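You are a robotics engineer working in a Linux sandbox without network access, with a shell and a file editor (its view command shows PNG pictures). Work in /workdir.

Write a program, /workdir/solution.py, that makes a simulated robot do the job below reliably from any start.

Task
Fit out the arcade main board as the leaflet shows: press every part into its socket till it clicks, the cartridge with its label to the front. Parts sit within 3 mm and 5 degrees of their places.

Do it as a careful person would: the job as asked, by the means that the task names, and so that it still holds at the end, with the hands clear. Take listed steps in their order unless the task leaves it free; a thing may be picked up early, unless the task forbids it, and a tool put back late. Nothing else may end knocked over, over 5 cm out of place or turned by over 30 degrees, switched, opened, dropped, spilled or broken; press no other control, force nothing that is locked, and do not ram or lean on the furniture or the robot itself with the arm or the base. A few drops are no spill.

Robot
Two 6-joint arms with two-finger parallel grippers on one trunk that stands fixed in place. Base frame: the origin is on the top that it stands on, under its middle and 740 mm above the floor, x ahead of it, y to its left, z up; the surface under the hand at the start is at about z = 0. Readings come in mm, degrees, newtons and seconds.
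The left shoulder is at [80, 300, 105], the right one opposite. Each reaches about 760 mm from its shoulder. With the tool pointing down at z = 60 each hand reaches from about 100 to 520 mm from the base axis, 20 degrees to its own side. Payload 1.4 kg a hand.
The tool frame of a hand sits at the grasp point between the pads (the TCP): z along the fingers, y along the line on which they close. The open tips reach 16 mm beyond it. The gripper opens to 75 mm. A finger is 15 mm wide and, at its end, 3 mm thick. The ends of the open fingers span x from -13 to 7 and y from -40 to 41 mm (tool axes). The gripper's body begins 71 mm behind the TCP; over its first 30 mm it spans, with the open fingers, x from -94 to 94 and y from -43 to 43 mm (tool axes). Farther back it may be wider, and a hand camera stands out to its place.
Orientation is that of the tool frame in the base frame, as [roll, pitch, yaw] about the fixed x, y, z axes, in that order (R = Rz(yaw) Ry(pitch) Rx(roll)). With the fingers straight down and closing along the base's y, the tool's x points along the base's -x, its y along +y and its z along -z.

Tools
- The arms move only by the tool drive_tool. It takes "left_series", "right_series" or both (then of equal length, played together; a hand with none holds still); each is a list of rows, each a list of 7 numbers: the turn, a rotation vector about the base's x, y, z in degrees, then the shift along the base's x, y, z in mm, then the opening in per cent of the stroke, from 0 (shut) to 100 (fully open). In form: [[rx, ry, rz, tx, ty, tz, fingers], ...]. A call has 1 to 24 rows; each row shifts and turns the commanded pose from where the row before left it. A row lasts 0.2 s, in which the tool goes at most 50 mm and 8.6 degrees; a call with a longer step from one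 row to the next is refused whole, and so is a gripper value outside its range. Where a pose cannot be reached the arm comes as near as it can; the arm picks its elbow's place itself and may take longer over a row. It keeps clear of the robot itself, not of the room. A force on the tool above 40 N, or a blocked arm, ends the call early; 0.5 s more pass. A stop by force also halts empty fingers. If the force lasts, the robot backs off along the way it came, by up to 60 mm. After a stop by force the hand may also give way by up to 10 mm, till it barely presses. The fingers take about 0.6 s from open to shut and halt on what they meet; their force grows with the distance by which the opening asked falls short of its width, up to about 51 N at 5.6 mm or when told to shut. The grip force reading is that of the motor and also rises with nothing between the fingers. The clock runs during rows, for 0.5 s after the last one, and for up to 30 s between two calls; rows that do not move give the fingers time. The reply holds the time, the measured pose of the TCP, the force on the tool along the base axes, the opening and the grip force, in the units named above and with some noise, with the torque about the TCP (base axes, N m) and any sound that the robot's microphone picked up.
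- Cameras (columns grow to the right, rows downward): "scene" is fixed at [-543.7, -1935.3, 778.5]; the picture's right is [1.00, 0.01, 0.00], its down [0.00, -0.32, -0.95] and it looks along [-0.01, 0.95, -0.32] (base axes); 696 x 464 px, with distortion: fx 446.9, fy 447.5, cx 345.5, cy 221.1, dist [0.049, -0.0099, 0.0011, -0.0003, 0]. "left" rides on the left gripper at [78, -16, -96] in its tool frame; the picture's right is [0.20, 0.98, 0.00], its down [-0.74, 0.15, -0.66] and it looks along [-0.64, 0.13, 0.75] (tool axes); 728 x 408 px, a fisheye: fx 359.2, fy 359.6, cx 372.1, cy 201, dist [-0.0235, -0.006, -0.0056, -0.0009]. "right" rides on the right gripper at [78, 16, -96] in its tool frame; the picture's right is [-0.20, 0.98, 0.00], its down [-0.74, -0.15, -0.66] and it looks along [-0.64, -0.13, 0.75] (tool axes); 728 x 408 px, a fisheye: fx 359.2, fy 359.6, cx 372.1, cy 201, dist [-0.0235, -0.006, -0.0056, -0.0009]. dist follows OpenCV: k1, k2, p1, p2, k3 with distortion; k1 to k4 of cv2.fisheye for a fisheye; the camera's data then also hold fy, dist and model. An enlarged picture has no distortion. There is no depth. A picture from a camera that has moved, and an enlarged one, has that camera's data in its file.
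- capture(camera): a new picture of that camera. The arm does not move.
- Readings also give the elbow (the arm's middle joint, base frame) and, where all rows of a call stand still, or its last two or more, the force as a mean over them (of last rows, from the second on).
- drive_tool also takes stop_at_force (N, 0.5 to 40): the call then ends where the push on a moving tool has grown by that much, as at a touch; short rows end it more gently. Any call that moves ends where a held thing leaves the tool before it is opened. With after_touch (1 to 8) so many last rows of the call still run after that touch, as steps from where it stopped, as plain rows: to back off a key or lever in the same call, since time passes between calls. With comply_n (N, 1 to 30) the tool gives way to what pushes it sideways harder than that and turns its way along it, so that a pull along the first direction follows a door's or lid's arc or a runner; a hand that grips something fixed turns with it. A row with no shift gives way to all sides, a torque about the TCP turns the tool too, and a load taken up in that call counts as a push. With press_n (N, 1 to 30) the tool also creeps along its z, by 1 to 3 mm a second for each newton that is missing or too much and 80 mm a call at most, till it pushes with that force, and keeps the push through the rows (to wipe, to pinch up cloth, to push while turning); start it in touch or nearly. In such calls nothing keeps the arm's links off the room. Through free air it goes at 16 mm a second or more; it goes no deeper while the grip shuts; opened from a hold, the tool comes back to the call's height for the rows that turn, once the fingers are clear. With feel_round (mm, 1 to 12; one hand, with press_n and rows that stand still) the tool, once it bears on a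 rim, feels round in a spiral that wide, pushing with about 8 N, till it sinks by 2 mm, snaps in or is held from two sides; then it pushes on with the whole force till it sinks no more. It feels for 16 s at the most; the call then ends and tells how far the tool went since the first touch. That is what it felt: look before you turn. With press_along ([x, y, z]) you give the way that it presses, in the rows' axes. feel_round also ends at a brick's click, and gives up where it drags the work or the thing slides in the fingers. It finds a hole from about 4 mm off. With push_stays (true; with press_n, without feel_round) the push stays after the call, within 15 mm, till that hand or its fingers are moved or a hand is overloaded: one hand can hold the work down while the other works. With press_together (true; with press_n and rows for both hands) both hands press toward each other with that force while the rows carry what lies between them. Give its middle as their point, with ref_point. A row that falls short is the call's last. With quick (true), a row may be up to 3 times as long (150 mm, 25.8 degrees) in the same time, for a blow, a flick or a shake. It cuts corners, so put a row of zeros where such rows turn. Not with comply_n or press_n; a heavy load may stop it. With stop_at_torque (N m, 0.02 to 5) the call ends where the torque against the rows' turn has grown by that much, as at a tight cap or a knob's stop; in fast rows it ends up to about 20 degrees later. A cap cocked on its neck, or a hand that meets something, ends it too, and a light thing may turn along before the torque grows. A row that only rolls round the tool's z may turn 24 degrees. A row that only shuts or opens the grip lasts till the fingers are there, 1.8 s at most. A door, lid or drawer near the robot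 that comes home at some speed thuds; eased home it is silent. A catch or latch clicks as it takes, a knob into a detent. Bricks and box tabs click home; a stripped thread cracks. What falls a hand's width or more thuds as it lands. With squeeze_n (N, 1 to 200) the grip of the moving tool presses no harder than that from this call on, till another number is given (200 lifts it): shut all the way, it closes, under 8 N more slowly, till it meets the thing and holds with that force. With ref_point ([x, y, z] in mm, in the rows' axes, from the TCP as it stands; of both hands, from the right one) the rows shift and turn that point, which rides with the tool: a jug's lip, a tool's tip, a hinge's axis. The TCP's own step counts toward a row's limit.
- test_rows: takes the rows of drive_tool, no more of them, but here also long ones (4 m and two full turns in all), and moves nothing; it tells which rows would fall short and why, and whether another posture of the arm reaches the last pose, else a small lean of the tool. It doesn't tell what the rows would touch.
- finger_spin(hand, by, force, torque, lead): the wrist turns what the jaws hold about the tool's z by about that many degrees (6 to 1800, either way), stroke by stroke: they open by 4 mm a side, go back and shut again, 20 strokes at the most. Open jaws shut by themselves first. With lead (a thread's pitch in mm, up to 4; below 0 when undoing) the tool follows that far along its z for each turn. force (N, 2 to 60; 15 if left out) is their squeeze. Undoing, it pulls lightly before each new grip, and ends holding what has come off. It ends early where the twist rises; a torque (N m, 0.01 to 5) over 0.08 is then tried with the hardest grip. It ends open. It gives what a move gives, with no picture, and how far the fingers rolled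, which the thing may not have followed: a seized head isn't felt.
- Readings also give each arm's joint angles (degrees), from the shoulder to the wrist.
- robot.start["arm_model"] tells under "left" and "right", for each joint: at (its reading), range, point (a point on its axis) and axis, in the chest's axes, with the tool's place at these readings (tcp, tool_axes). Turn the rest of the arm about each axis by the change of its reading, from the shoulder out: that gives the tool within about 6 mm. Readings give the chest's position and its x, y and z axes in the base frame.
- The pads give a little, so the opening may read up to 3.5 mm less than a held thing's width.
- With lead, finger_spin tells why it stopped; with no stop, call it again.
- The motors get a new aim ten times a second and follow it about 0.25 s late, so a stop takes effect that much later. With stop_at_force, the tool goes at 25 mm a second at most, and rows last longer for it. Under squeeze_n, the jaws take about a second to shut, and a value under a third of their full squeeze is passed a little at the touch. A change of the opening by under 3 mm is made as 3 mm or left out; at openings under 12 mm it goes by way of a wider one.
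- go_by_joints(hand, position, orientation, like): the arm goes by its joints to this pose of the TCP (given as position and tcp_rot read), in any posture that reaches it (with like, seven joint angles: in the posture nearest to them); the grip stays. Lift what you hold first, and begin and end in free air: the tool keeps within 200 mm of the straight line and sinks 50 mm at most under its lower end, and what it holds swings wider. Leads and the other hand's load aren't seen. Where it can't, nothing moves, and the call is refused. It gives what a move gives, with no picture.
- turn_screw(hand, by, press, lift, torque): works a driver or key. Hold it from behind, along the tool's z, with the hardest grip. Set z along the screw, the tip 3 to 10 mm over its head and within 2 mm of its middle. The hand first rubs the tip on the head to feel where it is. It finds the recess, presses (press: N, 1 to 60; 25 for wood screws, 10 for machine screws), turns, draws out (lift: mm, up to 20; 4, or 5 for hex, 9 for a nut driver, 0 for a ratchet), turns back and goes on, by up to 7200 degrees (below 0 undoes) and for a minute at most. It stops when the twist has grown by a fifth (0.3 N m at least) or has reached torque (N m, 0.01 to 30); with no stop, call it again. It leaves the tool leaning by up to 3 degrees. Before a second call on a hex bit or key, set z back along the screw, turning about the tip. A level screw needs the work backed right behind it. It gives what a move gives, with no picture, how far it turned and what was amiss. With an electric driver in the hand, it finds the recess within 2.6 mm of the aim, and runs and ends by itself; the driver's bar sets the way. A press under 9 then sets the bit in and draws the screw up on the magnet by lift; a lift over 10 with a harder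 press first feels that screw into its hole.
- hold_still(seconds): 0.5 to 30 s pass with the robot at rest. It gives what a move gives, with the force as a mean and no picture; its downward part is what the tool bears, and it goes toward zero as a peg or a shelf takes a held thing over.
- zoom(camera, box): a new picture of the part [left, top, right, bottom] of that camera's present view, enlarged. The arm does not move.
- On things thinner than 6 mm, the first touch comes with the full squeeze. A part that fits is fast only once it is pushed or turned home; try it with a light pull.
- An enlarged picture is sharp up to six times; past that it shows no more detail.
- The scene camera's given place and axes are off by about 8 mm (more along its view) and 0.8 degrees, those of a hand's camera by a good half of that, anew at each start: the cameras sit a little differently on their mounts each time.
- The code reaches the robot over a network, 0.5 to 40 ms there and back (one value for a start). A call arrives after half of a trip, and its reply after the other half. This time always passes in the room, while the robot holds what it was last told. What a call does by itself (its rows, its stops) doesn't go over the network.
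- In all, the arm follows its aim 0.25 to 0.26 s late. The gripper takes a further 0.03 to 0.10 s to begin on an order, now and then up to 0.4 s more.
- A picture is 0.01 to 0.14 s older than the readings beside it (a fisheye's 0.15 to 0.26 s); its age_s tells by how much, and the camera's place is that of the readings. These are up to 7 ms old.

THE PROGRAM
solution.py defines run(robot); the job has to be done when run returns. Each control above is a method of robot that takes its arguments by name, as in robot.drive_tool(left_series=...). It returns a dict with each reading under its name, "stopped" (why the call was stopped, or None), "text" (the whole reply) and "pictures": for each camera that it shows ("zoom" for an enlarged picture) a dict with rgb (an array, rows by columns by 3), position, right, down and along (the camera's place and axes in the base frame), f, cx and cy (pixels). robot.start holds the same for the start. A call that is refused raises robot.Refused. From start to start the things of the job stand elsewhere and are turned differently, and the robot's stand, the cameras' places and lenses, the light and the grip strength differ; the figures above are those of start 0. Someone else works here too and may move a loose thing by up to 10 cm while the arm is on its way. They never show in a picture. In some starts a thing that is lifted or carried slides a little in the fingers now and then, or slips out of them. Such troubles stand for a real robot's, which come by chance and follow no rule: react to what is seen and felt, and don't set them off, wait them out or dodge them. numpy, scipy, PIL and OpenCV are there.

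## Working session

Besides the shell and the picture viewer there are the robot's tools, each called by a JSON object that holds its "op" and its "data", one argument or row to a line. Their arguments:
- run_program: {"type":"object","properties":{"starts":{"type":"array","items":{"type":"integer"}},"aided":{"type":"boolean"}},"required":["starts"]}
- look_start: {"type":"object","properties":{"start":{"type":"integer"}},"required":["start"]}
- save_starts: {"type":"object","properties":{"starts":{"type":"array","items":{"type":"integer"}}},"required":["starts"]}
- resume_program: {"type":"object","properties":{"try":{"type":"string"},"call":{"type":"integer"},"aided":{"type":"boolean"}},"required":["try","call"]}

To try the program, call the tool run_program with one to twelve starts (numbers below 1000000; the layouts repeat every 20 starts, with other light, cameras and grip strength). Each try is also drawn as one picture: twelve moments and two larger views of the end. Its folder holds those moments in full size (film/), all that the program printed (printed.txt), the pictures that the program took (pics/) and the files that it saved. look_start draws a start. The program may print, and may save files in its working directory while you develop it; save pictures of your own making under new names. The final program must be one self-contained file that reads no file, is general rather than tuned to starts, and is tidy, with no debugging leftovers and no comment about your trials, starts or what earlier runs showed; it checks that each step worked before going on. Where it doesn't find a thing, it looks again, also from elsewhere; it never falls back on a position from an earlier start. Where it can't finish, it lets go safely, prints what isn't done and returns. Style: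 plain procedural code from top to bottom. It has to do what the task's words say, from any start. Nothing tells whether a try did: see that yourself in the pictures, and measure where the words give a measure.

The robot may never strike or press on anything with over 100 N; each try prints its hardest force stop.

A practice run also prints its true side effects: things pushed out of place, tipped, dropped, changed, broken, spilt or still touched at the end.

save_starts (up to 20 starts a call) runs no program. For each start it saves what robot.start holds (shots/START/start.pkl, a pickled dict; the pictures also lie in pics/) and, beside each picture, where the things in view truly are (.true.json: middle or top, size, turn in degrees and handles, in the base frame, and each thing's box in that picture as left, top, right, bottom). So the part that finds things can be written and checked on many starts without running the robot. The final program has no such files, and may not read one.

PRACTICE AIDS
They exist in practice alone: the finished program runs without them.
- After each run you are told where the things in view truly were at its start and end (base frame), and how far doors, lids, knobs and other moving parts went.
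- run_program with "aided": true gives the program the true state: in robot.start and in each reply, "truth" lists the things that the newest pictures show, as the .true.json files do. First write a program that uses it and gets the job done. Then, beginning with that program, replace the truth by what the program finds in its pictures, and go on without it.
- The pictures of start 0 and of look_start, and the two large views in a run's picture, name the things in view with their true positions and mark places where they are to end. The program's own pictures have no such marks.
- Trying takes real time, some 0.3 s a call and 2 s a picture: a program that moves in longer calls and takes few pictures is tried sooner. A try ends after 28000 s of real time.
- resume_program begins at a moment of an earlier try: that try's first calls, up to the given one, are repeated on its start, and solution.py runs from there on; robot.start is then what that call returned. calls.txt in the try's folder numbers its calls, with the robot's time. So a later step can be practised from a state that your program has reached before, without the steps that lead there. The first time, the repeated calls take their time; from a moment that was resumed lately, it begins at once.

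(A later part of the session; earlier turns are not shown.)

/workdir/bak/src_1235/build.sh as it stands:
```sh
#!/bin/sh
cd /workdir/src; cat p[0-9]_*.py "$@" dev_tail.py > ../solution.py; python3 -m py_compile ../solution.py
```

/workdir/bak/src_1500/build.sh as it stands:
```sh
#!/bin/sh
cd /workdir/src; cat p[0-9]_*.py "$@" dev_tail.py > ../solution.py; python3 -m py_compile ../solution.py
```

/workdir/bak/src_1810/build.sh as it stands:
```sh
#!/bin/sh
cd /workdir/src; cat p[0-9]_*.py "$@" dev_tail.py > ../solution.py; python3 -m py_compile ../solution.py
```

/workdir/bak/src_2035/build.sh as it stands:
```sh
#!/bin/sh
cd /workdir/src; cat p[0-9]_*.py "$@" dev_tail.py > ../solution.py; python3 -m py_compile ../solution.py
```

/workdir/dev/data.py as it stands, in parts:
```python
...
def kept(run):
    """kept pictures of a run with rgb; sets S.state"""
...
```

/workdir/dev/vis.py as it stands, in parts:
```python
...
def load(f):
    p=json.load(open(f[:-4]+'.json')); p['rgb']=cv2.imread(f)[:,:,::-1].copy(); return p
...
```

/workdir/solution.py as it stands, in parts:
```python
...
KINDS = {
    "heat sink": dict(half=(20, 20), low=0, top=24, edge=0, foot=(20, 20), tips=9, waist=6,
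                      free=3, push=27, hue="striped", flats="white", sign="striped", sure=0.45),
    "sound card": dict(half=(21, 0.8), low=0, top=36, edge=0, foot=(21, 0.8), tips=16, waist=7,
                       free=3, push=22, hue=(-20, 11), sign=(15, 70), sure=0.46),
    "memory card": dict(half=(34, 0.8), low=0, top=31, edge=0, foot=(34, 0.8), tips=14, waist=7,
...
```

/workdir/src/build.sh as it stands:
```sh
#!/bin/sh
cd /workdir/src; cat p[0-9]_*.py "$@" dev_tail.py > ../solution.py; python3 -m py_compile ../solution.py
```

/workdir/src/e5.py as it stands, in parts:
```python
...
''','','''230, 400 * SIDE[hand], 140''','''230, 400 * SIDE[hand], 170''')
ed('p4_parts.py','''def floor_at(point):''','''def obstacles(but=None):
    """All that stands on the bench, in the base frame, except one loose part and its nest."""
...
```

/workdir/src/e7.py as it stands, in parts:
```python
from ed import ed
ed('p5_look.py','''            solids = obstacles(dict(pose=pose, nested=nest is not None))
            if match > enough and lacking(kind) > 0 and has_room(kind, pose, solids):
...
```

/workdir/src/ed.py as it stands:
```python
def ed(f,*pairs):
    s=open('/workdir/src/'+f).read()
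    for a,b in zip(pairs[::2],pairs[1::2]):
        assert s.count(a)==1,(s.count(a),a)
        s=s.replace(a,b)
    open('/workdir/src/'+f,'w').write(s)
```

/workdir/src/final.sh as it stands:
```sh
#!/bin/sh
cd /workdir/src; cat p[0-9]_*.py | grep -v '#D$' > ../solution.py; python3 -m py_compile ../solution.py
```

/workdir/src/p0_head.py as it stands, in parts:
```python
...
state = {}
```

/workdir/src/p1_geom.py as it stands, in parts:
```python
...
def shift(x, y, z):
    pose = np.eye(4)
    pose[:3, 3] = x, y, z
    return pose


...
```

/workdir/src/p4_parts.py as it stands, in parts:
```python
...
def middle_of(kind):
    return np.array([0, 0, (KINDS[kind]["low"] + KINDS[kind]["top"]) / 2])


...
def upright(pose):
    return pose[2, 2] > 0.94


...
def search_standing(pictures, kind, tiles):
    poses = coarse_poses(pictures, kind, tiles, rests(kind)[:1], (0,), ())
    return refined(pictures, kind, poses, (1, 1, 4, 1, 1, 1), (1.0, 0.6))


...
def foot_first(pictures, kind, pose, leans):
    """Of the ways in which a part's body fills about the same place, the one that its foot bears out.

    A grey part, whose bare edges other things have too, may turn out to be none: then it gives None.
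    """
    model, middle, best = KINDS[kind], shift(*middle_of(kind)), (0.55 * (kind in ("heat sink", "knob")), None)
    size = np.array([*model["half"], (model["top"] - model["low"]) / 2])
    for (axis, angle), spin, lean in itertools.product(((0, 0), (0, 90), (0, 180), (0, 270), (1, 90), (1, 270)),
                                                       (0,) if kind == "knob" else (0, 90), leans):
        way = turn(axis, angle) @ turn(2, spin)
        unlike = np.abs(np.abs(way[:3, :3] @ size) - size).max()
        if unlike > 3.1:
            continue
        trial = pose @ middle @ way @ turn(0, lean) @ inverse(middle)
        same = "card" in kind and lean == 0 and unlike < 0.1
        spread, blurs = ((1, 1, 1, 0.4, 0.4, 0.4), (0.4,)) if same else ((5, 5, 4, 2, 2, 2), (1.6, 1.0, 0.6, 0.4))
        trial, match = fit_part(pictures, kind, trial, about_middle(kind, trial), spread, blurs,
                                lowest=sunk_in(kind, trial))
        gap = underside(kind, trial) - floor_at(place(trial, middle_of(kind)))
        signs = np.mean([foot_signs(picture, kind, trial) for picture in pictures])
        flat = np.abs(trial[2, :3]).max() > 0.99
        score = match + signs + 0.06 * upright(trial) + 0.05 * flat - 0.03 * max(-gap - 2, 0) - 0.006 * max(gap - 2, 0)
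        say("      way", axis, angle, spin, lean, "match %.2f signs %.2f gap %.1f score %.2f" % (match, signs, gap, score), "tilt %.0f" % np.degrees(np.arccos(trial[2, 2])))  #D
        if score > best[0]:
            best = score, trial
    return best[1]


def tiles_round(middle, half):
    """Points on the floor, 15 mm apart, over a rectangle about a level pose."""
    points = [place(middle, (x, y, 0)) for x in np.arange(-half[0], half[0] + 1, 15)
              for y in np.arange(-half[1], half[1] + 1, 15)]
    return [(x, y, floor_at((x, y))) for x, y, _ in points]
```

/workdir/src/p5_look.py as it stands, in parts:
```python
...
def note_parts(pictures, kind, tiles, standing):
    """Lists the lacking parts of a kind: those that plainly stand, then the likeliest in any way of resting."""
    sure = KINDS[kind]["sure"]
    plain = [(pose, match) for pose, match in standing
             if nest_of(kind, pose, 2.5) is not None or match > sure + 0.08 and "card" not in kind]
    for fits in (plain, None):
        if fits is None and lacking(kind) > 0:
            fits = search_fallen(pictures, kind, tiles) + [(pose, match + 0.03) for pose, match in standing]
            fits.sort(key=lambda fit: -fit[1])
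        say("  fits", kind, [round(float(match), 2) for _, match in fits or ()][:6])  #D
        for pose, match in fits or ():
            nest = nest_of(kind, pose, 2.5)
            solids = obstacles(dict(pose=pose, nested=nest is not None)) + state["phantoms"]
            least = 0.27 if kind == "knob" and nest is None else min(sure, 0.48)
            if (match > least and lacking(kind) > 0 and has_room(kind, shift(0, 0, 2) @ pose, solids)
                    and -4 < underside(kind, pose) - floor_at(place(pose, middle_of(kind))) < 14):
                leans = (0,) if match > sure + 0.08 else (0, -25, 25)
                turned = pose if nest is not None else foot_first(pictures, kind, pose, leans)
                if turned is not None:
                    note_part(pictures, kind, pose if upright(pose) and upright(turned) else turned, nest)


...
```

```bash
cd /workdir; python3 - <<'E'
import json,glob,numpy as np
for s in range(20):
    T={}
    for f in glob.glob(f'shots/{s}/**/*.true.json',recursive=True):
        d=json.load(open(f))
        for t in (d if isinstance(d,list) else d.get('things',d)):
            T.setdefault(t['name'],t)
    k,t=T.get('volume knob'),T.get('component tray')
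    if k and t:
        a=np.radians(t['yaw']);d=np.subtract(k['centre'],t['centre'])[:2]
        print(s,np.round([d@[np.cos(a),np.sin(a)],d@[-np.sin(a),np.cos(a)]]),end='; ')
    else: print(s,'?',k and (k['centre'],k['yaw']),end='; ')
E
echo; for f in runs/03[5-8]*/debug.txt runs/031*/debug.txt runs/030*/debug.txt; do echo -n "$(dirname $f | cut -c6-) "; grep -m2 "fits knob" $f | tr -d '\n' | cut -c1-60 | tr '\n' ' '; grep -m1 "found knob" $f | grep -o "nested"| tr -d '\n'; echo; done | grep -v nested; cat > dev/kn5.py <<'E'
from data import *
import pickle
for run in sys.argv[1:]:
    K,L=kept(run);S.state.update(pickle.loads(L['states']['CPU'][1]));S.state.pop('edges',None);S.state.update(phantoms=[])
    S.state['parts']=[p for p in S.state['parts'] if p['kind']!='knob']
    V=[dict(k) for k in K if k['tag']=='tray'][:3];tiles=S.tiles_round(S.state['trays']['right'],(75,90));log=[]
    S.say=lambda *a:log.append(' '.join(map(str,a)))
    S.note_parts(V,'knob',tiles,S.search_standing(V,'knob',tiles));print(run);print('\n'.join(log[:5]+[l for l in log[5:] if 'ribs' not in l][:30]))
E
cd src; ./build.sh; cd ../dev; python3 kn5.py 036_start1
```

```text
0 [48. 50.]; 1 [49. 21.]; 2 [48. 50.]; 3 [48. 50.]; 4 ? ([356.0, -452.0, 14.0], 45.0); 5 ? ([370.0, -243.0, 14.0], -90.0); 6 [48. 50.]; 7 ? ([370.0, -293.0, 14.0], -90.0); 8 ? ([420.0, -293.0, 14.0], -90.0); 9 ? ([423.0, -297.0, 14.0], -89.0); 10 [48. 50.]; 11 ? ([345.0, -350.0, 14.0], 40.0); 12 [48. 50.]; 13 [48. 50.]; 14 [48. 50.]; 15 ? ([420.0, -293.0, 14.0], -90.0); 16 [38. 27.]; 17 ? ([370.0, -343.0, 14.0], -90.0); 18 [51. 25.]; 19 [48. 50.]; 
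035_start78   fits knob []  fits knob [0.4, 0.39, 0.39, 0.39, 0.39, 0.38 
036_start1   fits knob []  fits knob [0.41, 0.41, 0.41, 0.41, 0.4, 0.4] 
031_start71   fits knob []  fits knob [0.42, 0.39, 0.36, 0.33, 0.32, 0.3 
031_start84   fits knob [0.47]  fits knob [] 
030_start61   fits knob []  fits knob [0.41, 0.39, 0.38, 0.33, 0.31, 0.3 
030_start64   fits knob [0.46]  fits knob [] 
036_start1
  fits knob []
  fits knob [0.4, 0.4, 0.4, 0.4, 0.39, 0.39]
          ribs 0.6 hole 0.00 slant 0.8
          ribs 0.5 hole 0.01 slant 0.9
          ribs 0.9 hole 0.08 slant 0.8
      way 0 0 0 0 match 0.36 signs 0.09 gap -1.1 score 0.52 tilt 10
      way 0 0 0 -25 match 0.34 signs 0.19 gap -0.3 score 0.60 tilt 11
      way 0 0 0 25 match 0.37 signs -0.01 gap -4.1 score 0.36 tilt 17
      way 0 90 0 0 match 0.20 signs -0.22 gap -1.7 score 0.03 tilt 93
      way 0 90 0 -25 match 0.22 signs -0.00 gap -4.6 score 0.14 tilt 60
      way 0 90 0 25 match 0.19 signs -0.31 gap -3.7 score -0.17 tilt 113
      way 0 180 0 0 match 0.36 signs -0.01 gap -1.1 score 0.35 tilt 170
      way 0 180 0 -25 match 0.34 signs 0.07 gap -0.3 score 0.42 tilt 169
      way 0 180 0 25 match 0.37 signs -0.13 gap -4.1 score 0.18 tilt 163
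      way 0 270 0 0 match 0.20 signs -0.26 gap -1.7 score -0.01 tilt 87
      way 0 270 0 -25 match 0.22 signs -0.09 gap -4.6 score 0.05 tilt 120
      way 0 270 0 25 match 0.19 signs -0.34 gap -3.7 score -0.20 tilt 67
      way 1 90 0 0 match 0.24 signs -0.18 gap -0.5 score 0.11 tilt 90
      way 1 90 0 -25 match 0.24 signs -0.24 gap -0.8 score 0.05 tilt 93
      way 1 90 0 25 match 0.24 signs -0.17 gap 0.0 score 0.12 tilt 89
      way 1 270 0 0 match 0.24 signs -0.25 gap -0.8 score 0.05 tilt 89
      way 1 270 0 -25 match 0.24 signs -0.17 gap 0.1 score 0.12 tilt 92
      way 1 270 0 25 match 0.24 signs -0.27 gap -0.8 score 0.02 tilt 87
  found knob [ 386.5 -336.4    5. ] heading 179 tilt 0 
```

```bash
cd /workdir/src; cat > /tmp/e.py <<'E'
from ed import ed
ed('p4_parts.py','''    A grey part, whose bare edges other things have too, may turn out to be none: then it gives None.
''','''    A toppled grey part, whose bare edges other things have too, may turn out to be none: then it gives None.
''',
'''    model, middle, best = KINDS[kind], shift(*middle_of(kind)), (0.55 * (kind in ("heat sink", "knob")), None)
''','''    model, middle = KINDS[kind], shift(*middle_of(kind))
    best = 0.55 if kind in ("heat sink", "knob") and not upright(pose) else 0.0, None
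''')
ed('p5_look.py','''kind == "knob" and nest is None else''','''kind == "knob" and not upright(pose) else''')
E
PYTHONPATH=. python3 /tmp/e.py; ./build.sh; cd ../dev; python3 kn5.py 036_start1 035_start78 | grep -v "way [01] \(90\|270\)\|ribs"; cd ../src;  ./final.sh; python3 /workdir/dev/lint.py | head -1; awk 'length>120' ../solution.py; cp ../solution.py ../bak/solution_2045.py; mkdir -p ../bak/src_2045; cp *.py *.sh ../bak/src_2045/; cat p1_geom.py | sed -n '1,400p'
```

```text
036_start1
  fits knob []
  fits knob [0.4, 0.4, 0.4, 0.4, 0.39, 0.39]
      way 0 0 0 0 match 0.36 signs 0.09 gap -1.1 score 0.52 tilt 10
      way 0 0 0 -25 match 0.34 signs 0.19 gap -0.3 score 0.60 tilt 11
      way 0 0 0 25 match 0.37 signs -0.01 gap -4.1 score 0.36 tilt 17
      way 0 180 0 0 match 0.36 signs -0.01 gap -1.1 score 0.35 tilt 170
      way 0 180 0 -25 match 0.34 signs 0.07 gap -0.3 score 0.42 tilt 169
      way 0 180 0 25 match 0.37 signs -0.13 gap -4.1 score 0.18 tilt 163
  found knob [ 386.5 -336.4    5. ] heading 179 tilt 0 
035_start78
  fits knob []
  fits knob [0.4, 0.39, 0.39, 0.39, 0.39, 0.38]
      way 0 0 0 0 match 0.38 signs 0.04 gap -2.4 score 0.47 tilt 10
      way 0 0 0 -25 match 0.35 signs 0.07 gap -2.0 score 0.48 tilt 14
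      way 0 0 0 25 match 0.38 signs -0.00 gap -3.8 score 0.38 tilt 15
      way 0 180 0 0 match 0.38 signs -0.06 gap -2.4 score 0.31 tilt 170
      way 0 180 0 -25 match 0.35 signs -0.06 gap -1.9 score 0.28 tilt 166
      way 0 180 0 25 match 0.38 signs -0.11 gap -3.8 score 0.22 tilt 165
  found knob [ 389.8 -341.6    5. ] heading 179 tilt 0 
unused top ['run']


# ---------------------------------------------------------------------------------------------
# Poses

def turn(axis, angle):
    """The pose turned by an angle about axis 0, 1 or 2."""
    c, s = np.cos(np.radians(angle)), np.sin(np.radians(angle))
    i, j = (axis + 1) % 3, (axis + 2) % 3
    pose = np.eye(4)
    pose[i, i], pose[i, j], pose[j, i], pose[j, j] = c, -s, s, c
    return pose


def shift(x, y, z):
    pose = np.eye(4)
    pose[:3, 3] = x, y, z
    return pose


def nudge(step):
    """The pose of a rotation vector and a shift, given as six numbers."""
    pose = shift(*step[3:6])
    pose[:3, :3] = cv2.Rodrigues(np.radians(np.asarray(step[:3], float)))[0]
    return pose


def inverse(pose):
    back = np.eye(4)
    back[:3, :3] = pose[:3, :3].T
    back[:3, 3] = -pose[:3, :3].T @ pose[:3, 3]
    return back


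def place(pose, points):
    return np.asarray(points, float) @ pose[:3, :3].T + pose[:3, 3]


def difference(target, pose):
    """Rotation vector and shift, in the common axes, that lead from a pose to a target."""
    spin = Rotation.from_matrix(target[:3, :3] @ pose[:3, :3].T).as_rotvec(degrees=True)
    return np.r_[spin, target[:3, 3] - pose[:3, 3]]


def moved(pose, step):
    """The pose after a step as difference() gives it."""
    result = pose.copy()
    result[:3, :3] = nudge(step)[:3, :3] @ pose[:3, :3]
    result[:3, 3] += step[3:]
    return result


def heading(pose):
    return np.degrees(np.arctan2(pose[1, 0], pose[0, 0]))


def wrap(angle):
    return (angle + 180.0) % 360.0 - 180.0


def level(x, y, z, yaw):
    return shift(x, y, z) @ turn(2, yaw)


DOWN = turn(1, 180.0)
UP = np.array([0, 0, 1.0])


# ---------------------------------------------------------------------------------------------
# The arms: ideal chain, and the errors between what the motors read and what is true

def chain(hand, q):
    """The tool's pose at these joint angles, and the frames of the joints."""
    frames = [shift(60, 300 * SIDE[hand], 0) @ turn(2, q[0])]
    for link, axis, angle in (((20, 0, 105), 1, q[1]), ((0, 0, 264), 1, q[2]),
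                              ((245, 0, 60), 1, q[3]), ((0, 0, -73.9), 0, q[4]),
                              ((0, 0, 0), 2, q[5])):
        joint = turn(axis, angle)
        joint[:3, 3] = link
        frames.append(frames[-1] @ joint)
    return frames[-1] @ shift(-44, 0, -166.4) @ DOWN, frames


def joints(hand, pose):
    """Joint angles for a tool pose, and about how many degrees they keep from their ends."""
    wrist = pose[:3, 3] - 44 * pose[:3, 0] - 166.4 * pose[:3, 2] - (60, 300 * SIDE[hand], 105)
    swing = np.arctan2(wrist[1], wrist[0])
    axes = turn(2, -np.degrees(swing))[:3, :3] @ pose[:3, :3]
    pitch = np.arctan2(axes[2, 2], axes[0, 2])
    out = np.hypot(wrist[0], wrist[1]) - 20 - 73.9 * np.cos(pitch)
    up = wrist[2] - 73.9 * np.sin(pitch)
    span = np.hypot(out, up)
    upper = np.arctan2(up, out) + np.arccos(np.clip((6071 + span ** 2) / (528 * span), -1, 1))
    fore = np.arctan2(up - 264 * np.sin(upper), out - 264 * np.cos(upper)) - np.arctan2(60, 245)
    ahead = np.array([np.sin(pitch), 0, -np.cos(pitch)])
    roll = np.arctan2(ahead @ axes[:, 1], ahead @ axes[:, 0])
    q = np.degrees([swing, np.pi / 2 - upper, upper - fore - np.pi / 2, fore - pitch - np.pi / 2,
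                    np.arcsin(np.clip(axes[1, 2], -1, 1)), roll])
    return q, min((q - JOINT_LOW).min(), (JOINT_HIGH - q).min(), (510 - span) / 2)


def posture(hand, read):
    """Joint angles, ideal pose and the torques of the arm's weight at joints 2 to 5."""
    q = joints(hand, read)[0]
    ideal, frames = chain(hand, q)
    at = [frame[:3, 3] for frame in frames]
    masses = [(1, 1.0, (at[1] + at[2]) / 2), (2, 1.0, (at[2] + at[3]) / 2), (2, 0.5, at[3]),
              (4, 0.5, at[4]), (4, 0.7, at[4] + 85 * ideal[:3, 2])]
    load = np.zeros(4)
    for j, axis in ((1, 1), (2, 1), (3, 1), (4, 0)):
        lever = sum(mass * (point - at[j]) for link, mass, point in masses if link >= j)
        load[j - 1] = 0.00981 * (lever[0] * frames[j][1, axis] - lever[1] * frames[j][0, axis])
    return q, ideal, load


def arm_error(hand, stance, errors):
    """The motion that takes a pose as read to the true one, in a posture."""
    q, ideal, load = stance
    angles = q + errors[:6]
    angles[1:5] += errors[6:10] * load
    foot = shift(60, 300 * SIDE[hand], 0)
    lean = foot @ nudge(np.r_[errors[10:12], 0, errors[12:15]]) @ inverse(foot)
    return lean @ chain(hand, angles)[0] @ inverse(ideal)


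def reading(hand):
    reply = state["reply"]
    pose = shift(*reply[hand + "_position"])
    pose[:3, :3] = Rotation.from_euler("xyz", reply[hand + "_tcp_rot"], degrees=True).as_matrix()
    return pose


def truly(hand, read):
    return arm_error(hand, posture(hand, read), state["errors"][hand]) @ read


def tool(hand):
    """Where the tool truly is."""
    return truly(hand, reading(hand))


def reading_for(hand, pose):
    """What the motors must read for the tool to be truly at this pose."""
    read = pose
    for _ in range(3):
        read = inverse(arm_error(hand, posture(hand, read), state["errors"][hand])) @ pose
    return read


def reach(hand, pose):
    """Degrees to spare at a true pose; below zero it is out of reach."""
    spare = joints(hand, pose)[1]
    if spare < -12 or spare > 25:
        return spare
    return joints(hand, reading_for(hand, pose))[1]


def bent(hand, pose, change):
    """The pose after a small change of the joint angles."""
    q = joints(hand, pose)[0]
    return moved(pose, difference(chain(hand, q + change)[0], chain(hand, q)[0]))


def strained(hand, read, point, force, twist=0.0):
    """The command that makes the soft joints, at this reading, exert a force through a point."""
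    frames = chain(hand, joints(hand, read)[0])[1]
    axes = np.array([frame[:3, axis] for frame, axis in zip(frames, (2, 1, 1, 1, 0, 2))])
    moments = np.cross(point - np.array([frame[:3, 3] for frame in frames]), force) / 1000
    torques = (axes * (moments + (0, 0, twist))).sum(1)
    return bent(hand, read, torques * JOINT_GIVE)


def eased(hand, pose, spare=4.0):
    """The pose, leaned about the TCP no more than it takes to bring it within reach."""
    out = np.degrees(np.arctan2(pose[1, 3] - 300 * SIDE[hand], pose[0, 3] - 60))
    axis, leaned = -turn(2, out)[:3, 1], pose
    for lean in range(0, 46, 3):
        leaned = moved(pose, np.r_[lean * axis, 0, 0, 0])
        q = joints(hand, leaned)[0]
        if q[3] < JOINT_HIGH[3] - spare and q[2] > JOINT_LOW[2] + 28:
            break
    return leaned


# ---------------------------------------------------------------------------------------------
# Moving

def drive(hand, commands, length=30.0, **options):
    """Leads the commanded pose through a list of poses; tells whether it got to the end."""
    opening = float(np.clip(100 * state["opening"][hand] / STROKE, 0, 100))
    pose, steps = state["command"][hand], []
    for command in commands:
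        step = difference(command, pose)
        for left in range(int(max(np.linalg.norm(step[3:]) / length, np.linalg.norm(step[:3]) / 7.5)) + 1, 0, -1):
            # The robot rounds its rows; doing so here keeps both on the same pose.
            step = difference(command, pose) / left
            steps.append(np.r_[step[:3].round(2), step[3:].round(1)])
            pose = moved(pose, steps[-1])
    for first in range(0, len(steps), 24):
        rows = [[*map(float, step), opening] for step in steps[first:first + 24]]
        reply = state["robot"].drive_tool(**{hand + "_series": rows}, **options)
        state["reply"] = reply
        state["clicked"] |= any(line.startswith("heard") and ("snap" in line or "click" in line)
                                for line in reply["text"].splitlines())
        for line in reply["text"].splitlines():  #D
            if line.startswith("heard"): say("      ", line)  #D
        if reply["stopped"] or "out of reach" in reply["text"]:
            # A stop ends a push; an arm that only falls short keeps it up.
            push, pose = reply[hand + "_contact_force"][2], bent(hand, reading(hand), state["slack"][hand])
            pushing = push > 5 and not reply["stopped"]
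            state["command"][hand] = strained(hand, pose, pose[:3, 3], (0, 0, -push)) if pushing else pose
            say("   DRIVE", [l for l in reply["text"].splitlines() if not l.startswith(("left_", "right_", "clock", "chest"))])  #D
            return False
    state["command"][hand] = pose
    return True


def command_for(hand, pose):
    """The command that brings the tool to rest at a true pose."""
    return bent(hand, reading_for(hand, pose), state["slack"][hand])


def sweep(hand, start, end):
    """Poses between two others, evenly spaced in the joints and never sagging."""
    first, last = joints(hand, start)[0], joints(hand, end)[0]
    count = int(max(np.abs(last - first).max() / 6, np.linalg.norm((end - start)[:3, 3]) / 25)) + 1
    poses = []
    for share in np.arange(1, count) / count:
        pose = chain(hand, first + (last - first) * share)[0]
        pose[2, 3] = max(pose[2, 3], start[2, 3] + (end - start)[2, 3] * share)
        poses.append(eased(hand, pose, 1.0))
    return poses


def settle(hand, pose, by_way_of=()):
    """Brings the tool to rest at a true pose near by, or at the end of a list of commands.

    A last small shake frees the joints from their friction, so that they stop in one place.
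    """
    end = command_for(hand, pose)
    if not drive(hand, [*by_way_of, end, *(bent(hand, end, size * STICTION) for size in SHAKE), end]):
        return False
    slack = joints(hand, end)[0] - joints(hand, reading(hand))[0]
    if np.abs(slack).max() > 3:
        say("   DRIVE astray", slack.round(1))  #D
        state["command"][hand], state["slack"][hand] = reading(hand), np.zeros(6)
        return False
    state["slack"][hand] = 0.35 * state["slack"][hand] + 0.65 * slack
    return True


def jiggle(hand, end, length, twist=0.0, stay=2):
    """Leads the command straight to another with a quiver that keeps joints and parts from sticking."""
    start = state["command"][hand]
    step, quiver = difference(end, start), STICTION + (0, 0, 0, 0, 0, twist)
    count = int(np.linalg.norm(step[3:]) / length) + 1
    return drive(hand, [bent(hand, moved(start, step * min((i + 1) / count, 1)), (-1) ** i * quiver)
                        for i in range(count + stay)] + [end])


def glide(hand, pose, length=15.0):
    """Moves the tool along a straight line to a true pose."""
    return drive(hand, [command_for(hand, pose)], length)


def set_opening(hand, width):
    state["opening"][hand] = width
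    return drive(hand, [state["command"][hand]] * 3)


def grip_width(hand):
    return state["reply"][hand + "_grip_width"]


def facing(hand, x, y, z, roll=0.0, lean=0.0, side=0.0):
    """Tool pose whose heading is counted from the line out of the arm's foot."""
    out = np.degrees(np.arctan2(y - 300 * SIDE[hand], x - 60))
    return shift(x, y, z) @ turn(2, out) @ turn(1, -lean) @ turn(0, side) @ turn(2, roll) @ DOWN


def overhead(hand, pose):
    """The reachable pose over another at which fingers and load clear everything."""
    points = [(x, y, TIP) for x in (-6, 6) for y in (-40, 40)] + [(-95, 0, -55)]
    if state["held"][hand]:
        points += list(place(state["held"][hand]["in hand"], part_corners(state["held"][hand]["kind"])))
    above = eased(hand, pose)
    for _ in range(3):
        rise = above[2, 3] - pose[2, 3] + max(CLEAR_HEIGHT - place(above, points)[:, 2].min(), 0)
        above = eased(hand, shift(0, 0, rise) @ pose)
    return above


def fly(hand, pose, opening=None):
    """Goes up, across and down to a true pose; the fingers take a new opening at the top."""
    here = tool(hand)
    if opening is not None and opening > state["opening"][hand] and here[2, 3] < CLEAR_HEIGHT:
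        if not drive(hand, [command_for(hand, overhead(hand, here))]):
            return False
    if opening is not None:
        state["opening"][hand] = opening
    start, end = overhead(hand, here), overhead(hand, pose)
    way = [start, *sweep(hand, start, end), end] if np.abs(difference(pose, here)).max() > 12 else []
    if end[2, 3] > pose[2, 3] + 30 and way:
        way.append(eased(hand, shift(0, 0, 25) @ pose))
    return settle(hand, pose, [command_for(hand, each) for each in way])


def park(hand):
    return any(fly(hand, eased(hand, facing(hand, PARK[0], PARK[1] * SIDE[hand], 170), 6.0)) for _ in range(2))


def in_bounds(hand, pose):
    """Tells whether a hand at this pose keeps off the feet of both arms and the parked other hand."""
    spot = pose[:2, 3] * (1, SIDE[hand])
    return all(np.linalg.norm(spot - centre) > radius
               for centre, radius in (((60, 300), 120), ((60, -300), 190), ((PARK[0], -PARK[1]), 215)))
```

{"op": "run_program", "data": {
  "starts": [79,81,93,95,96,108]
}}

```text
start 79: the program ran to its end; ended at 1092 s after 544 calls; force stops 0; side effects: none; picture: runs/039_start79/film.png
truly, at the start (base frame, mm): arcade main board middle [333.0, -34.0, 16.0], turned 21.0 degrees; volume knob middle [420.0, -343.0, 14.0], turned -90.0 degrees; large heat sink middle [335.0, 188.0, 17.0], turned -90.0 degrees; memory card middle [446.0, 265.0, 21.0], turned -90.0 degrees; memory card middle [390.0, 266.0, 21.0], turned -90.0 degrees; sound card middle [330.0, 272.0, 23.0], turned -90.0 degrees; blue relay middle [310.0, -247.0, 20.0], turned -90.0 degrees; blue relay middle [310.0, -295.0, 20.0], turned -90.0 degrees; blue relay middle [310.0, -343.0, 20.0], turned -90.0 degrees; red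 fuse middle [343.0, -278.0, 16.0], turned 145.0 degrees; orange fuse middle [358.0, -247.0, 16.0], turned -90.0 degrees; terminal plug middle [386.0, -310.0, 17.0], turned -178.0 degrees; terminal plug middle [387.0, -275.0, 17.0], turned 67.0 degrees; wireless dongle middle [358.0, -343.0, 23.0], turned -90.0 degrees; game cartridge middle [424.0, 185.0, 36.0], turned -90.0 degrees; component tray middle [370.0, -295.0, 7.0], turned -90.0 degrees
truly, at the end (base frame, mm): arcade main board middle [316.0, -38.0, 16.0], turned 20.0 degrees; volume knob middle [422.0, -63.0, 32.0], turned 21.0 degrees; large heat sink middle [308.0, -45.0, 28.0], turned -160.0 degrees; memory card middle [233.0, -37.0, 32.0], turned -160.0 degrees; memory card middle [222.0, -7.0, 32.0], turned -160.0 degrees; sound card middle [237.0, -76.0, 34.0], turned -160.0 degrees; blue relay middle [243.0, -123.0, 30.0], turned -160.0 degrees; blue relay middle [277.0, -111.0, 30.0], turned -160.0 degrees; blue relay middle [311.0, -98.0, 30.0], turned -160.0 degrees; red fuse middle [347.0, -87.0, 26.0], turned -160.0 degrees; orange fuse middle [379.0, -75.0, 26.0], turned -160.0 degrees; terminal plug middle [402.0, 8.0, 27.0], turned -160.0 degrees; terminal plug middle [387.0, 47.0, 27.0], turned 20.0 degrees; wireless dongle middle [416.0, -29.0, 33.0], turned -160.0 degrees; game cartridge middle [319.0, 24.0, 47.0], turned 20.0 degrees; yellow t-shirt middle [349.0, 467.0, 32.0], its own corners (two of the hem, then the upper outer ends) [[345.0, 546.0, 1.0], [353.0, 474.0, 1.0], [251.0, 418.0, 1.0], [426.0, 522.0, 1.0]], the middle of its top edge [327.0, 383.0, 5.0], 20% lying open
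All parts have clicked home.

start 81: the program ran to its end; ended at 1081 s after 521 calls; force stops 0; side effects: none; picture: runs/039_start81/film.png
truly, at the start (base frame, mm): arcade main board middle [371.0, -35.0, 16.0], turned 104.0 degrees; volume knob middle [395.0, -341.0, 14.0], turned -112.0 degrees; large heat sink middle [334.0, 185.0, 17.0], turned -93.0 degrees; memory card middle [449.0, 256.0, 21.0], turned -93.0 degrees; memory card middle [393.0, 260.0, 21.0], turned -93.0 degrees; sound card middle [334.0, 269.0, 23.0], turned -93.0 degrees; blue relay middle [310.0, -247.0, 20.0], turned -88.0 degrees; blue relay middle [312.0, -295.0, 20.0], turned -88.0 degrees; blue relay middle [314.0, -343.0, 20.0], turned -88.0 degrees; red fuse middle [391.0, -266.0, 16.0], turned -12.0 degrees; orange fuse middle [358.0, -246.0, 16.0], turned -88.0 degrees; terminal plug middle [420.0, -244.0, 17.0], turned -88.0 degrees; terminal plug middle [422.0, -292.0, 17.0], turned -88.0 degrees; wireless dongle middle [362.0, -342.0, 23.0], turned -88.0 degrees; game cartridge middle [423.0, 177.0, 36.0], turned -93.0 degrees; component tray middle [372.0, -293.0, 7.0], turned -88.0 degrees
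truly, at the end (base frame, mm): arcade main board middle [372.0, -31.0, 16.0], turned 103.0 degrees; volume knob middle [410.0, 70.0, 32.0], turned 172.0 degrees; large heat sink middle [377.0, -40.0, 28.0], turned -77.0 degrees; memory card middle [360.0, -114.0, 32.0], turned -77.0 degrees; memory card middle [329.0, -121.0, 32.0], turned -77.0 degrees; sound card middle [400.0, -115.0, 34.0], turned -77.0 degrees; blue relay middle [447.0, -114.0, 30.0], turned -77.0 degrees; blue relay middle [430.0, -44.0, 30.0], turned -77.0 degrees; blue relay middle [439.0, -79.0, 30.0], turned -77.0 degrees; red fuse middle [423.0, -7.0, 26.0], turned -77.0 degrees; orange fuse middle [416.0, 27.0, 26.0], turned -77.0 degrees; terminal plug middle [295.0, 50.0, 27.0], turned -77.0 degrees; terminal plug middle [336.0, 59.0, 27.0], turned -77.0 degrees; wireless dongle middle [375.0, 68.0, 33.0], turned -77.0 degrees; game cartridge middle [310.0, -21.0, 47.0], turned 103.0 degrees; yellow t-shirt middle [349.0, 467.0, 32.0], its own corners (two of the hem, then the upper outer ends) [[345.0, 546.0, 1.0], [353.0, 474.0, 1.0], [251.0, 418.0, 1.0], [426.0, 522.0, 1.0]], the middle of its top edge [327.0, 383.0, 5.0], 20% lying open
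All parts have clicked home.

start 93: the program ran to its end; ended at 1062 s after 509 calls; force stops 0; side effects: none; picture: runs/039_start93/film.png
truly, at the start (base frame, mm): arcade main board middle [401.0, -41.0, 16.0], turned -102.0 degrees; volume knob middle [420.0, -343.0, 14.0], turned -90.0 degrees; large heat sink middle [318.0, 214.0, 17.0], turned -110.0 degrees; memory card middle [449.0, 250.0, 21.0], turned -110.0 degrees; memory card middle [396.0, 269.0, 21.0], turned -110.0 degrees; sound card middle [341.0, 294.0, 23.0], turned -110.0 degrees; blue relay middle [310.0, -247.0, 20.0], turned -90.0 degrees; blue relay middle [310.0, -295.0, 20.0], turned -90.0 degrees; blue relay middle [310.0, -343.0, 20.0], turned -90.0 degrees; red fuse middle [373.0, -281.0, 16.0], turned -172.0 degrees; orange fuse middle [358.0, -247.0, 16.0], turned -90.0 degrees; terminal plug middle [370.0, -312.0, 17.0], turned -10.0 degrees; terminal plug middle [429.0, -271.0, 17.0], turned -110.0 degrees; wireless dongle middle [358.0, -343.0, 23.0], turned -90.0 degrees; game cartridge middle [402.0, 181.0, 36.0], turned -110.0 degrees; component tray middle [370.0, -295.0, 7.0], turned -90.0 degrees
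truly, at the end (base frame, mm): arcade main board middle [306.0, -21.0, 16.0], turned -113.0 degrees; volume knob middle [215.0, -80.0, 32.0], turned 66.0 degrees; large heat sink middle [307.0, -10.0, 28.0], turned -114.0 degrees; memory card middle [364.0, 39.0, 32.0], turned -113.0 degrees; memory card middle [394.0, 27.0, 32.0], turned -113.0 degrees; sound card middle [333.0, 63.0, 34.0], turned -113.0 degrees; blue relay middle [281.0, 58.0, 31.0], turned -113.0 degrees; blue relay middle [295.0, 91.0, 31.0], turned -114.0 degrees; blue relay middle [266.0, 24.0, 31.0], turned -114.0 degrees; red fuse middle [250.0, -10.0, 26.0], turned -114.0 degrees; orange fuse middle [236.0, -41.0, 26.0], turned -114.0 degrees; terminal plug middle [319.0, -131.0, 27.0], turned 66.0 degrees; terminal plug middle [281.0, -114.0, 27.0], turned -114.0 degrees; wireless dongle middle [244.0, -98.0, 34.0], turned -114.0 degrees; game cartridge middle [349.0, -65.0, 47.0], turned -114.0 degrees; yellow t-shirt middle [349.0, 467.0, 32.0], its own corners (two of the hem, then the upper outer ends) [[345.0, 546.0, 1.0], [353.0, 474.0, 1.0], [251.0, 418.0, 1.0], [426.0, 522.0, 1.0]], the middle of its top edge [327.0, 383.0, 5.0], 20% lying open
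All parts have clicked home.

start 95: the program ran to its end; ended at 1152 s after 559 calls; force stops 0; side effects: none; picture: runs/039_start95/film.png
truly, at the start (base frame, mm): arcade main board middle [329.0, 14.0, 16.0], turned 172.0 degrees; volume knob middle [420.0, -293.0, 14.0], turned -90.0 degrees; large heat sink middle [335.0, 232.0, 17.0], turned -87.0 degrees; memory card middle [442.0, 315.0, 21.0], turned -87.0 degrees; memory card middle [386.0, 313.0, 21.0], turned -87.0 degrees; sound card middle [325.0, 316.0, 23.0], turned -87.0 degrees; blue relay middle [310.0, -197.0, 20.0], turned -90.0 degrees; blue relay middle [310.0, -245.0, 20.0], turned -90.0 degrees; blue relay middle [310.0, -293.0, 20.0], turned -90.0 degrees; red fuse middle [387.0, -273.0, 16.0], turned -74.0 degrees; orange fuse middle [382.0, -189.0, 16.0], turned -161.0 degrees; terminal plug middle [420.0, -197.0, 17.0], turned -90.0 degrees; terminal plug middle [420.0, -245.0, 17.0], turned -90.0 degrees; wireless dongle middle [358.0, -293.0, 23.0], turned -90.0 degrees; game cartridge middle [425.0, 233.0, 36.0], turned -87.0 degrees; card tray middle [378.0, 276.0, 7.0], turned -87.0 degrees
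truly, at the end (base frame, mm): arcade main board middle [328.0, 14.0, 16.0], turned 171.0 degrees; volume knob middle [249.0, 87.0, 32.0], turned 171.0 degrees; large heat sink middle [339.0, 15.0, 28.0], turned -9.0 degrees; memory card middle [396.0, -59.0, 32.0], turned -9.0 degrees; memory card middle [401.0, -28.0, 32.0], turned -9.0 degrees; sound card middle [417.0, 8.0, 34.0], turned -9.0 degrees; blue relay middle [398.0, 58.0, 30.0], turned -9.0 degrees; blue relay middle [433.0, 52.0, 31.0], turned -9.0 degrees; blue relay middle [362.0, 63.0, 30.0], turned -9.0 degrees; red fuse middle [325.0, 71.0, 26.0], turned -9.0 degrees; orange fuse middle [292.0, 76.0, 26.0], turned 171.0 degrees; terminal plug middle [231.0, 15.0, 27.0], turned -9.0 degrees; terminal plug middle [225.0, -27.0, 27.0], turned -8.0 degrees; wireless dongle middle [237.0, 54.0, 33.0], turned -9.0 degrees; game cartridge middle [296.0, -40.0, 47.0], turned 171.0 degrees; yellow t-shirt middle [349.0, 517.0, 32.0], its own corners (two of the hem, then the upper outer ends) [[345.0, 596.0, 1.0], [353.0, 524.0, 1.0], [251.0, 468.0, 1.0], [426.0, 572.0, 1.0]], the middle of its top edge [327.0, 433.0, 5.0], 20% lying open
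All parts have clicked home.

start 96: the program ran to its end; ended at 1078 s after 541 calls; force stops 0; side effects: none; picture: runs/039_start96/film.png
truly, at the start (base frame, mm): arcade main board middle [389.0, -42.0, 16.0], turned 105.0 degrees; volume knob middle [397.0, -333.0, 14.0], turned 169.0 degrees; large heat sink middle [330.0, 176.0, 17.0], turned -89.0 degrees; memory card middle [439.0, 257.0, 21.0], turned -89.0 degrees; memory card middle [383.0, 255.0, 21.0], turned -89.0 degrees; sound card middle [323.0, 260.0, 23.0], turned -89.0 degrees; blue relay middle [310.0, -247.0, 20.0], turned -90.0 degrees; blue relay middle [310.0, -295.0, 20.0], turned -90.0 degrees; blue relay middle [310.0, -343.0, 20.0], turned -90.0 degrees; red fuse middle [342.0, -247.0, 16.0], turned -110.0 degrees; orange fuse middle [392.0, -298.0, 16.0], turned -106.0 degrees; terminal plug middle [420.0, -247.0, 17.0], turned -90.0 degrees; terminal plug middle [393.0, -242.0, 17.0], turned 91.0 degrees; wireless dongle middle [358.0, -343.0, 23.0], turned -90.0 degrees; game cartridge middle [420.0, 175.0, 36.0], turned -89.0 degrees; component tray middle [370.0, -295.0, 7.0], turned -90.0 degrees
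truly, at the end (base frame, mm): arcade main board middle [391.0, -40.0, 16.0], turned 104.0 degrees; volume knob middle [427.0, 62.0, 32.0], turned -118.0 degrees; large heat sink middle [396.0, -49.0, 28.0], turned -75.0 degrees; memory card middle [381.0, -123.0, 32.0], turned -76.0 degrees; memory card middle [350.0, -131.0, 32.0], turned -76.0 degrees; sound card middle [420.0, -123.0, 34.0], turned -75.0 degrees; blue relay middle [450.0, -52.0, 30.0], turned -76.0 degrees; blue relay middle [467.0, -122.0, 30.0], turned -76.0 degrees; blue relay middle [459.0, -87.0, 30.0], turned -76.0 degrees; red fuse middle [442.0, -15.0, 26.0], turned -76.0 degrees; orange fuse middle [434.0, 18.0, 26.0], turned -76.0 degrees; terminal plug middle [353.0, 49.0, 27.0], turned -76.0 degrees; terminal plug middle [313.0, 39.0, 27.0], turned 104.0 degrees; wireless dongle middle [392.0, 59.0, 33.0], turned -76.0 degrees; game cartridge middle [329.0, -31.0, 47.0], turned 104.0 degrees; yellow t-shirt middle [349.0, 467.0, 32.0], its own corners (two of the hem, then the upper outer ends) [[345.0, 546.0, 1.0], [353.0, 474.0, 1.0], [251.0, 418.0, 1.0], [426.0, 522.0, 1.0]], the middle of its top edge [327.0, 383.0, 5.0], 20% lying open
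All parts have clicked home.

start 108: the program ran to its end; ended at 1048 s after 535 calls; force stops 0; side effects: none; picture: runs/039_start108/film.png
truly, at the start (base frame, mm): arcade main board middle [329.0, 20.0, 16.0], turned 78.0 degrees; volume knob middle [420.0, -293.0, 14.0], turned -90.0 degrees; large heat sink middle [318.0, 245.0, 17.0], turned -91.0 degrees; memory card middle [431.0, 320.0, 21.0], turned -91.0 degrees; memory card middle [375.0, 322.0, 21.0], turned -91.0 degrees; sound card middle [316.0, 329.0, 23.0], turned -91.0 degrees; blue relay middle [310.0, -197.0, 20.0], turned -90.0 degrees; blue relay middle [310.0, -245.0, 20.0], turned -90.0 degrees; blue relay middle [310.0, -293.0, 20.0], turned -90.0 degrees; red fuse middle [349.0, -206.0, 16.0], turned 126.0 degrees; orange fuse middle [429.0, -228.0, 16.0], turned -5.0 degrees; terminal plug middle [420.0, -197.0, 17.0], turned -90.0 degrees; terminal plug middle [391.0, -218.0, 17.0], turned -95.0 degrees; wireless dongle middle [358.0, -293.0, 23.0], turned -90.0 degrees; game cartridge middle [408.0, 240.0, 36.0], turned -91.0 degrees; card tray middle [364.0, 286.0, 7.0], turned -91.0 degrees
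truly, at the end (base frame, mm): arcade main board middle [327.0, 22.0, 16.0], turned 79.0 degrees; volume knob middle [403.0, 100.0, 32.0], turned -10.0 degrees; large heat sink middle [329.0, 12.0, 28.0], turned -101.0 degrees; memory card middle [252.0, -42.0, 32.0], turned -101.0 degrees; memory card middle [283.0, -49.0, 32.0], turned -101.0 degrees; sound card middle [319.0, -65.0, 34.0], turned -101.0 degrees; blue relay middle [362.0, -84.0, 31.0], turned -101.0 degrees; blue relay middle [369.0, -48.0, 31.0], turned -101.0 degrees; blue relay middle [376.0, -13.0, 30.0], turned -101.0 degrees; red fuse middle [385.0, 24.0, 26.0], turned 79.0 degrees; orange fuse middle [391.0, 57.0, 26.0], turned 79.0 degrees; terminal plug middle [291.0, 127.0, 27.0], turned -101.0 degrees; terminal plug middle [332.0, 119.0, 27.0], turned -101.0 degrees; wireless dongle middle [371.0, 112.0, 33.0], turned -101.0 degrees; game cartridge middle [275.0, 57.0, 47.0], turned 79.0 degrees; yellow t-shirt middle [349.0, 517.0, 32.0], its own corners (two of the hem, then the upper outer ends) [[345.0, 596.0, 1.0], [353.0, 524.0, 1.0], [251.0, 468.0, 1.0], [426.0, 572.0, 1.0]], the middle of its top edge [327.0, 433.0, 5.0], 20% lying open
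All parts have clicked home.
```

```bash
cd /workdir; ls runs/039_start93 runs/039_start93/film; head -c 600 runs/039_start93/calls.txt; cat runs/039_start93/printed.txt | head
```

```text
runs/039_start93:
calls.txt
film
film.png
pics
printed.txt
solution.py

runs/039_start93/film:
00_0s.png
01_30s.png
02_75s.png
03_109s.png
04_154s.png
05_270s.png
06_337s.png
07_470s.png
08_584s.png
09_723s.png
10_996s.png
11_1062s.png
1 4.6 s drive_tool
2 8.8 s drive_tool
3 8.8 s capture
4 14.2 s drive_tool
5 14.2 s zoom
6 19.6 s drive_tool
7 19.6 s zoom
8 24.1 s drive_tool
9 24.2 s zoom
10 29.8 s drive_tool
11 31.3 s drive_tool
12 31.4 s zoom
13 35.9 s drive_tool
14 35.9 s zoom
15 40.4 s drive_tool
16 40.4 s zoom
17 45.4 s drive_tool
18 45.5 s zoom
19 51.6 s drive_tool
20 55.1 s drive_tool
21 59.7 s drive_tool
22 59.7 s capture
23 64.1 s drive_tool
24 64.1 s zoom
25 69.7 s drive_tool
26 69.8 s zoom
27 74.8 s drive_tool
28 74.8 s zoom
29 79.7 s drive_tool
30 79.8 s zoom
31 84.5 s drive_tool
32 84.5 s zoom
33 88.5 s drive_toAll parts have clicked home.
```

View /workdir/runs/039_start93/film.png

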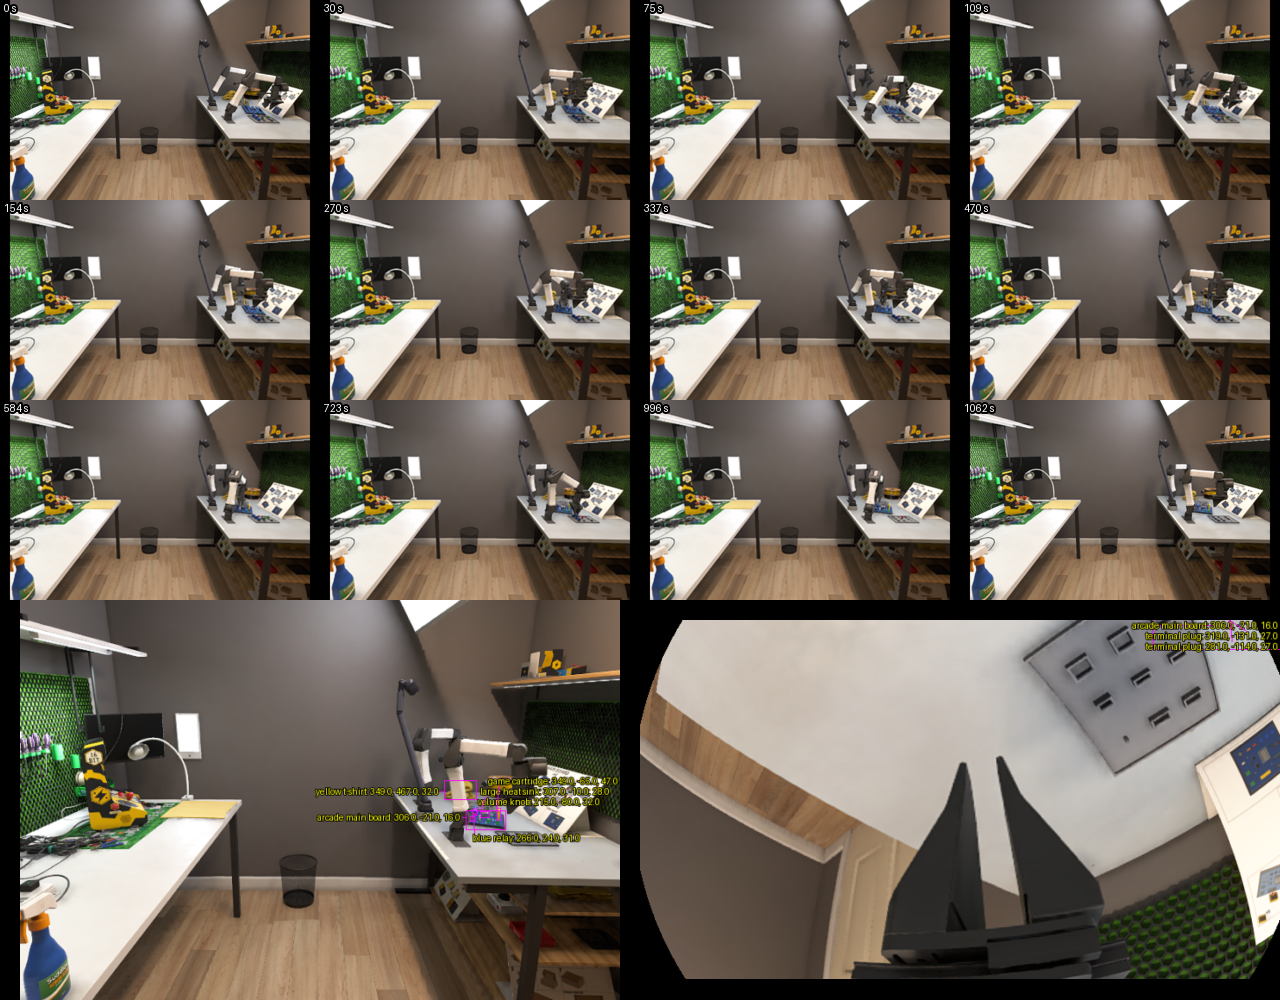

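```bash
cd /workdir; python3 - <<'E'
import cv2,glob,numpy as np
fs=sorted(glob.glob('runs/039_start93/film/*.png'));ims=[]
for f in fs:
    im=cv2.imread(f);h,w=im.shape[:2];c=im[int(.42*h):int(.68*h),int(.68*w):int(.92*w)];c=cv2.resize(c,(330,240),interpolation=cv2.INTER_CUBIC);cv2.putText(c,f.split('_')[-1][:-4],(3,15),0,0.5,(0,255,255));ims.append(c)
cv2.imwrite('v/a.png',np.vstack([np.hstack(ims[i:i+4]) for i in (0,4,8)]))
E
cat > dev/ver.py <<'E'
import re,sys,numpy as np
SOCK={'large heat sink':[(-10,-3)],'sound card':[(-88,-8)],'memory card':[(-78,30),(-78,62)],'game cartridge':[(24,58)],'wireless dongle':[(96,-26)],'terminal plug':[(96,56),(96,14)],'blue relay':[(-98,-54),(-62,-54),(-26,-54)],'volume knob':[(90,-60)],'orange fuse':[(46,-56)],'red fuse':[(12,-56)]}
Z={'large heat sink':28,'sound card':34,'memory card':31.5,'game cartridge':47,'wireless dongle':33.5,'terminal plug':27.5,'blue relay':30.5,'volume knob':31.5,'orange fuse':26.5,'red fuse':26.5}
for line in sys.stdin:
    if not line.strip(): continue
    tag,rest=line.split(':',1);v=np.array(rest.replace(';',' ').split(),float).reshape(-1,4);b=v[0]
    names=['volume knob','large heat sink','memory card','memory card','sound card','blue relay','blue relay','blue relay','red fuse','orange fuse','terminal plug','terminal plug','wireless dongle','game cartridge']
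    a=np.radians(b[3]);R=np.array([[np.cos(a),np.sin(a)],[-np.sin(a),np.cos(a)]]);e=[];y=[];z=[]
    for n,p in zip(names,v[1:]):
        q=R@(p[:2]-b[:2]);e.append(min(np.linalg.norm(q-s) for s in SOCK[n]));z.append(abs(p[2]-Z[n]))
        d=p[3]-b[3];y.append(0 if 'knob' in n else abs((d+180)%360-180) if 'cart' in n else abs((d+90)%180-90))
    print(tag,len(e),'parts; worst xy %.1f mm, z %.1f mm, turn %.0f deg'%(max(e),max(z),max(y)))
E
python3 dev/ver.py <<'E'
79: 316 -38 16 20; 422 -63 32 21; 308 -45 28 -160; 233 -37 32 -160; 222 -7 32 -160; 237 -76 34 -160; 243 -123 30 -160; 277 -111 30 -160; 311 -98 30 -160; 347 -87 26 -160; 379 -75 26 -160; 402 8 27 -160; 387 47 27 20; 416 -29 33 -160; 319 24 47 20
81: 372 -31 16 103; 410 70 32 172; 377 -40 28 -77; 360 -114 32 -77; 329 -121 32 -77; 400 -115 34 -77; 447 -114 30 -77; 430 -44 30 -77; 439 -79 30 -77; 423 -7 26 -77; 416 27 26 -77; 295 50 27 -77; 336 59 27 -77; 375 68 33 -77; 310 -21 47 103
93: 306 -21 16 -113; 215 -80 32 66; 307 -10 28 -114; 364 39 32 -113; 394 27 32 -113; 333 63 34 -113; 281 58 31 -113; 295 91 31 -114; 266 24 31 -114; 250 -10 26 -114; 236 -41 26 -114; 319 -131 27 66; 281 -114 27 -114; 244 -98 34 -114; 349 -65 47 -114
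95: 328 14 16 171; 249 87 32 171; 339 15 28 -9; 396 -59 32 -9; 401 -28 32 -9; 417 8 34 -9; 398 58 30 -9; 433 52 31 -9; 362 63 30 -9; 325 71 26 -9; 292 76 26 171; 231 15 27 -9; 225 -27 27 -8; 237 54 33 -9; 296 -40 47 171
96: 391 -40 16 104; 427 62 32 -118; 396 -49 28 -75; 381 -123 32 -76; 350 -131 32 -76; 420 -123 34 -75; 450 -52 30 -76; 467 -122 30 -76; 459 -87 30 -76; 442 -15 26 -76; 434 18 26 -76; 353 49 27 -76; 313 39 27 104; 392 59 33 -76; 329 -31 47 104
108: 327 22 16 79; 403 100 32 -10; 329 12 28 -101; 252 -42 32 -101; 283 -49 32 -101; 319 -65 34 -101; 362 -84 31 -101; 369 -48 31 -101; 376 -13 30 -101; 385 24 26 79; 391 57 26 79; 291 127 27 -101; 332 119 27 -101; 371 112 33 -101; 275 57 47 79
E
```

```text
79 14 parts; worst xy 1.3 mm, z 0.5 mm, turn 0 deg
81 14 parts; worst xy 0.9 mm, z 0.5 mm, turn 0 deg
93 14 parts; worst xy 1.3 mm, z 0.5 mm, turn 1 deg
95 14 parts; worst xy 0.9 mm, z 0.5 mm, turn 1 deg
96 14 parts; worst xy 1.4 mm, z 0.5 mm, turn 1 deg
108 14 parts; worst xy 1.4 mm, z 0.5 mm, turn 0 deg
```

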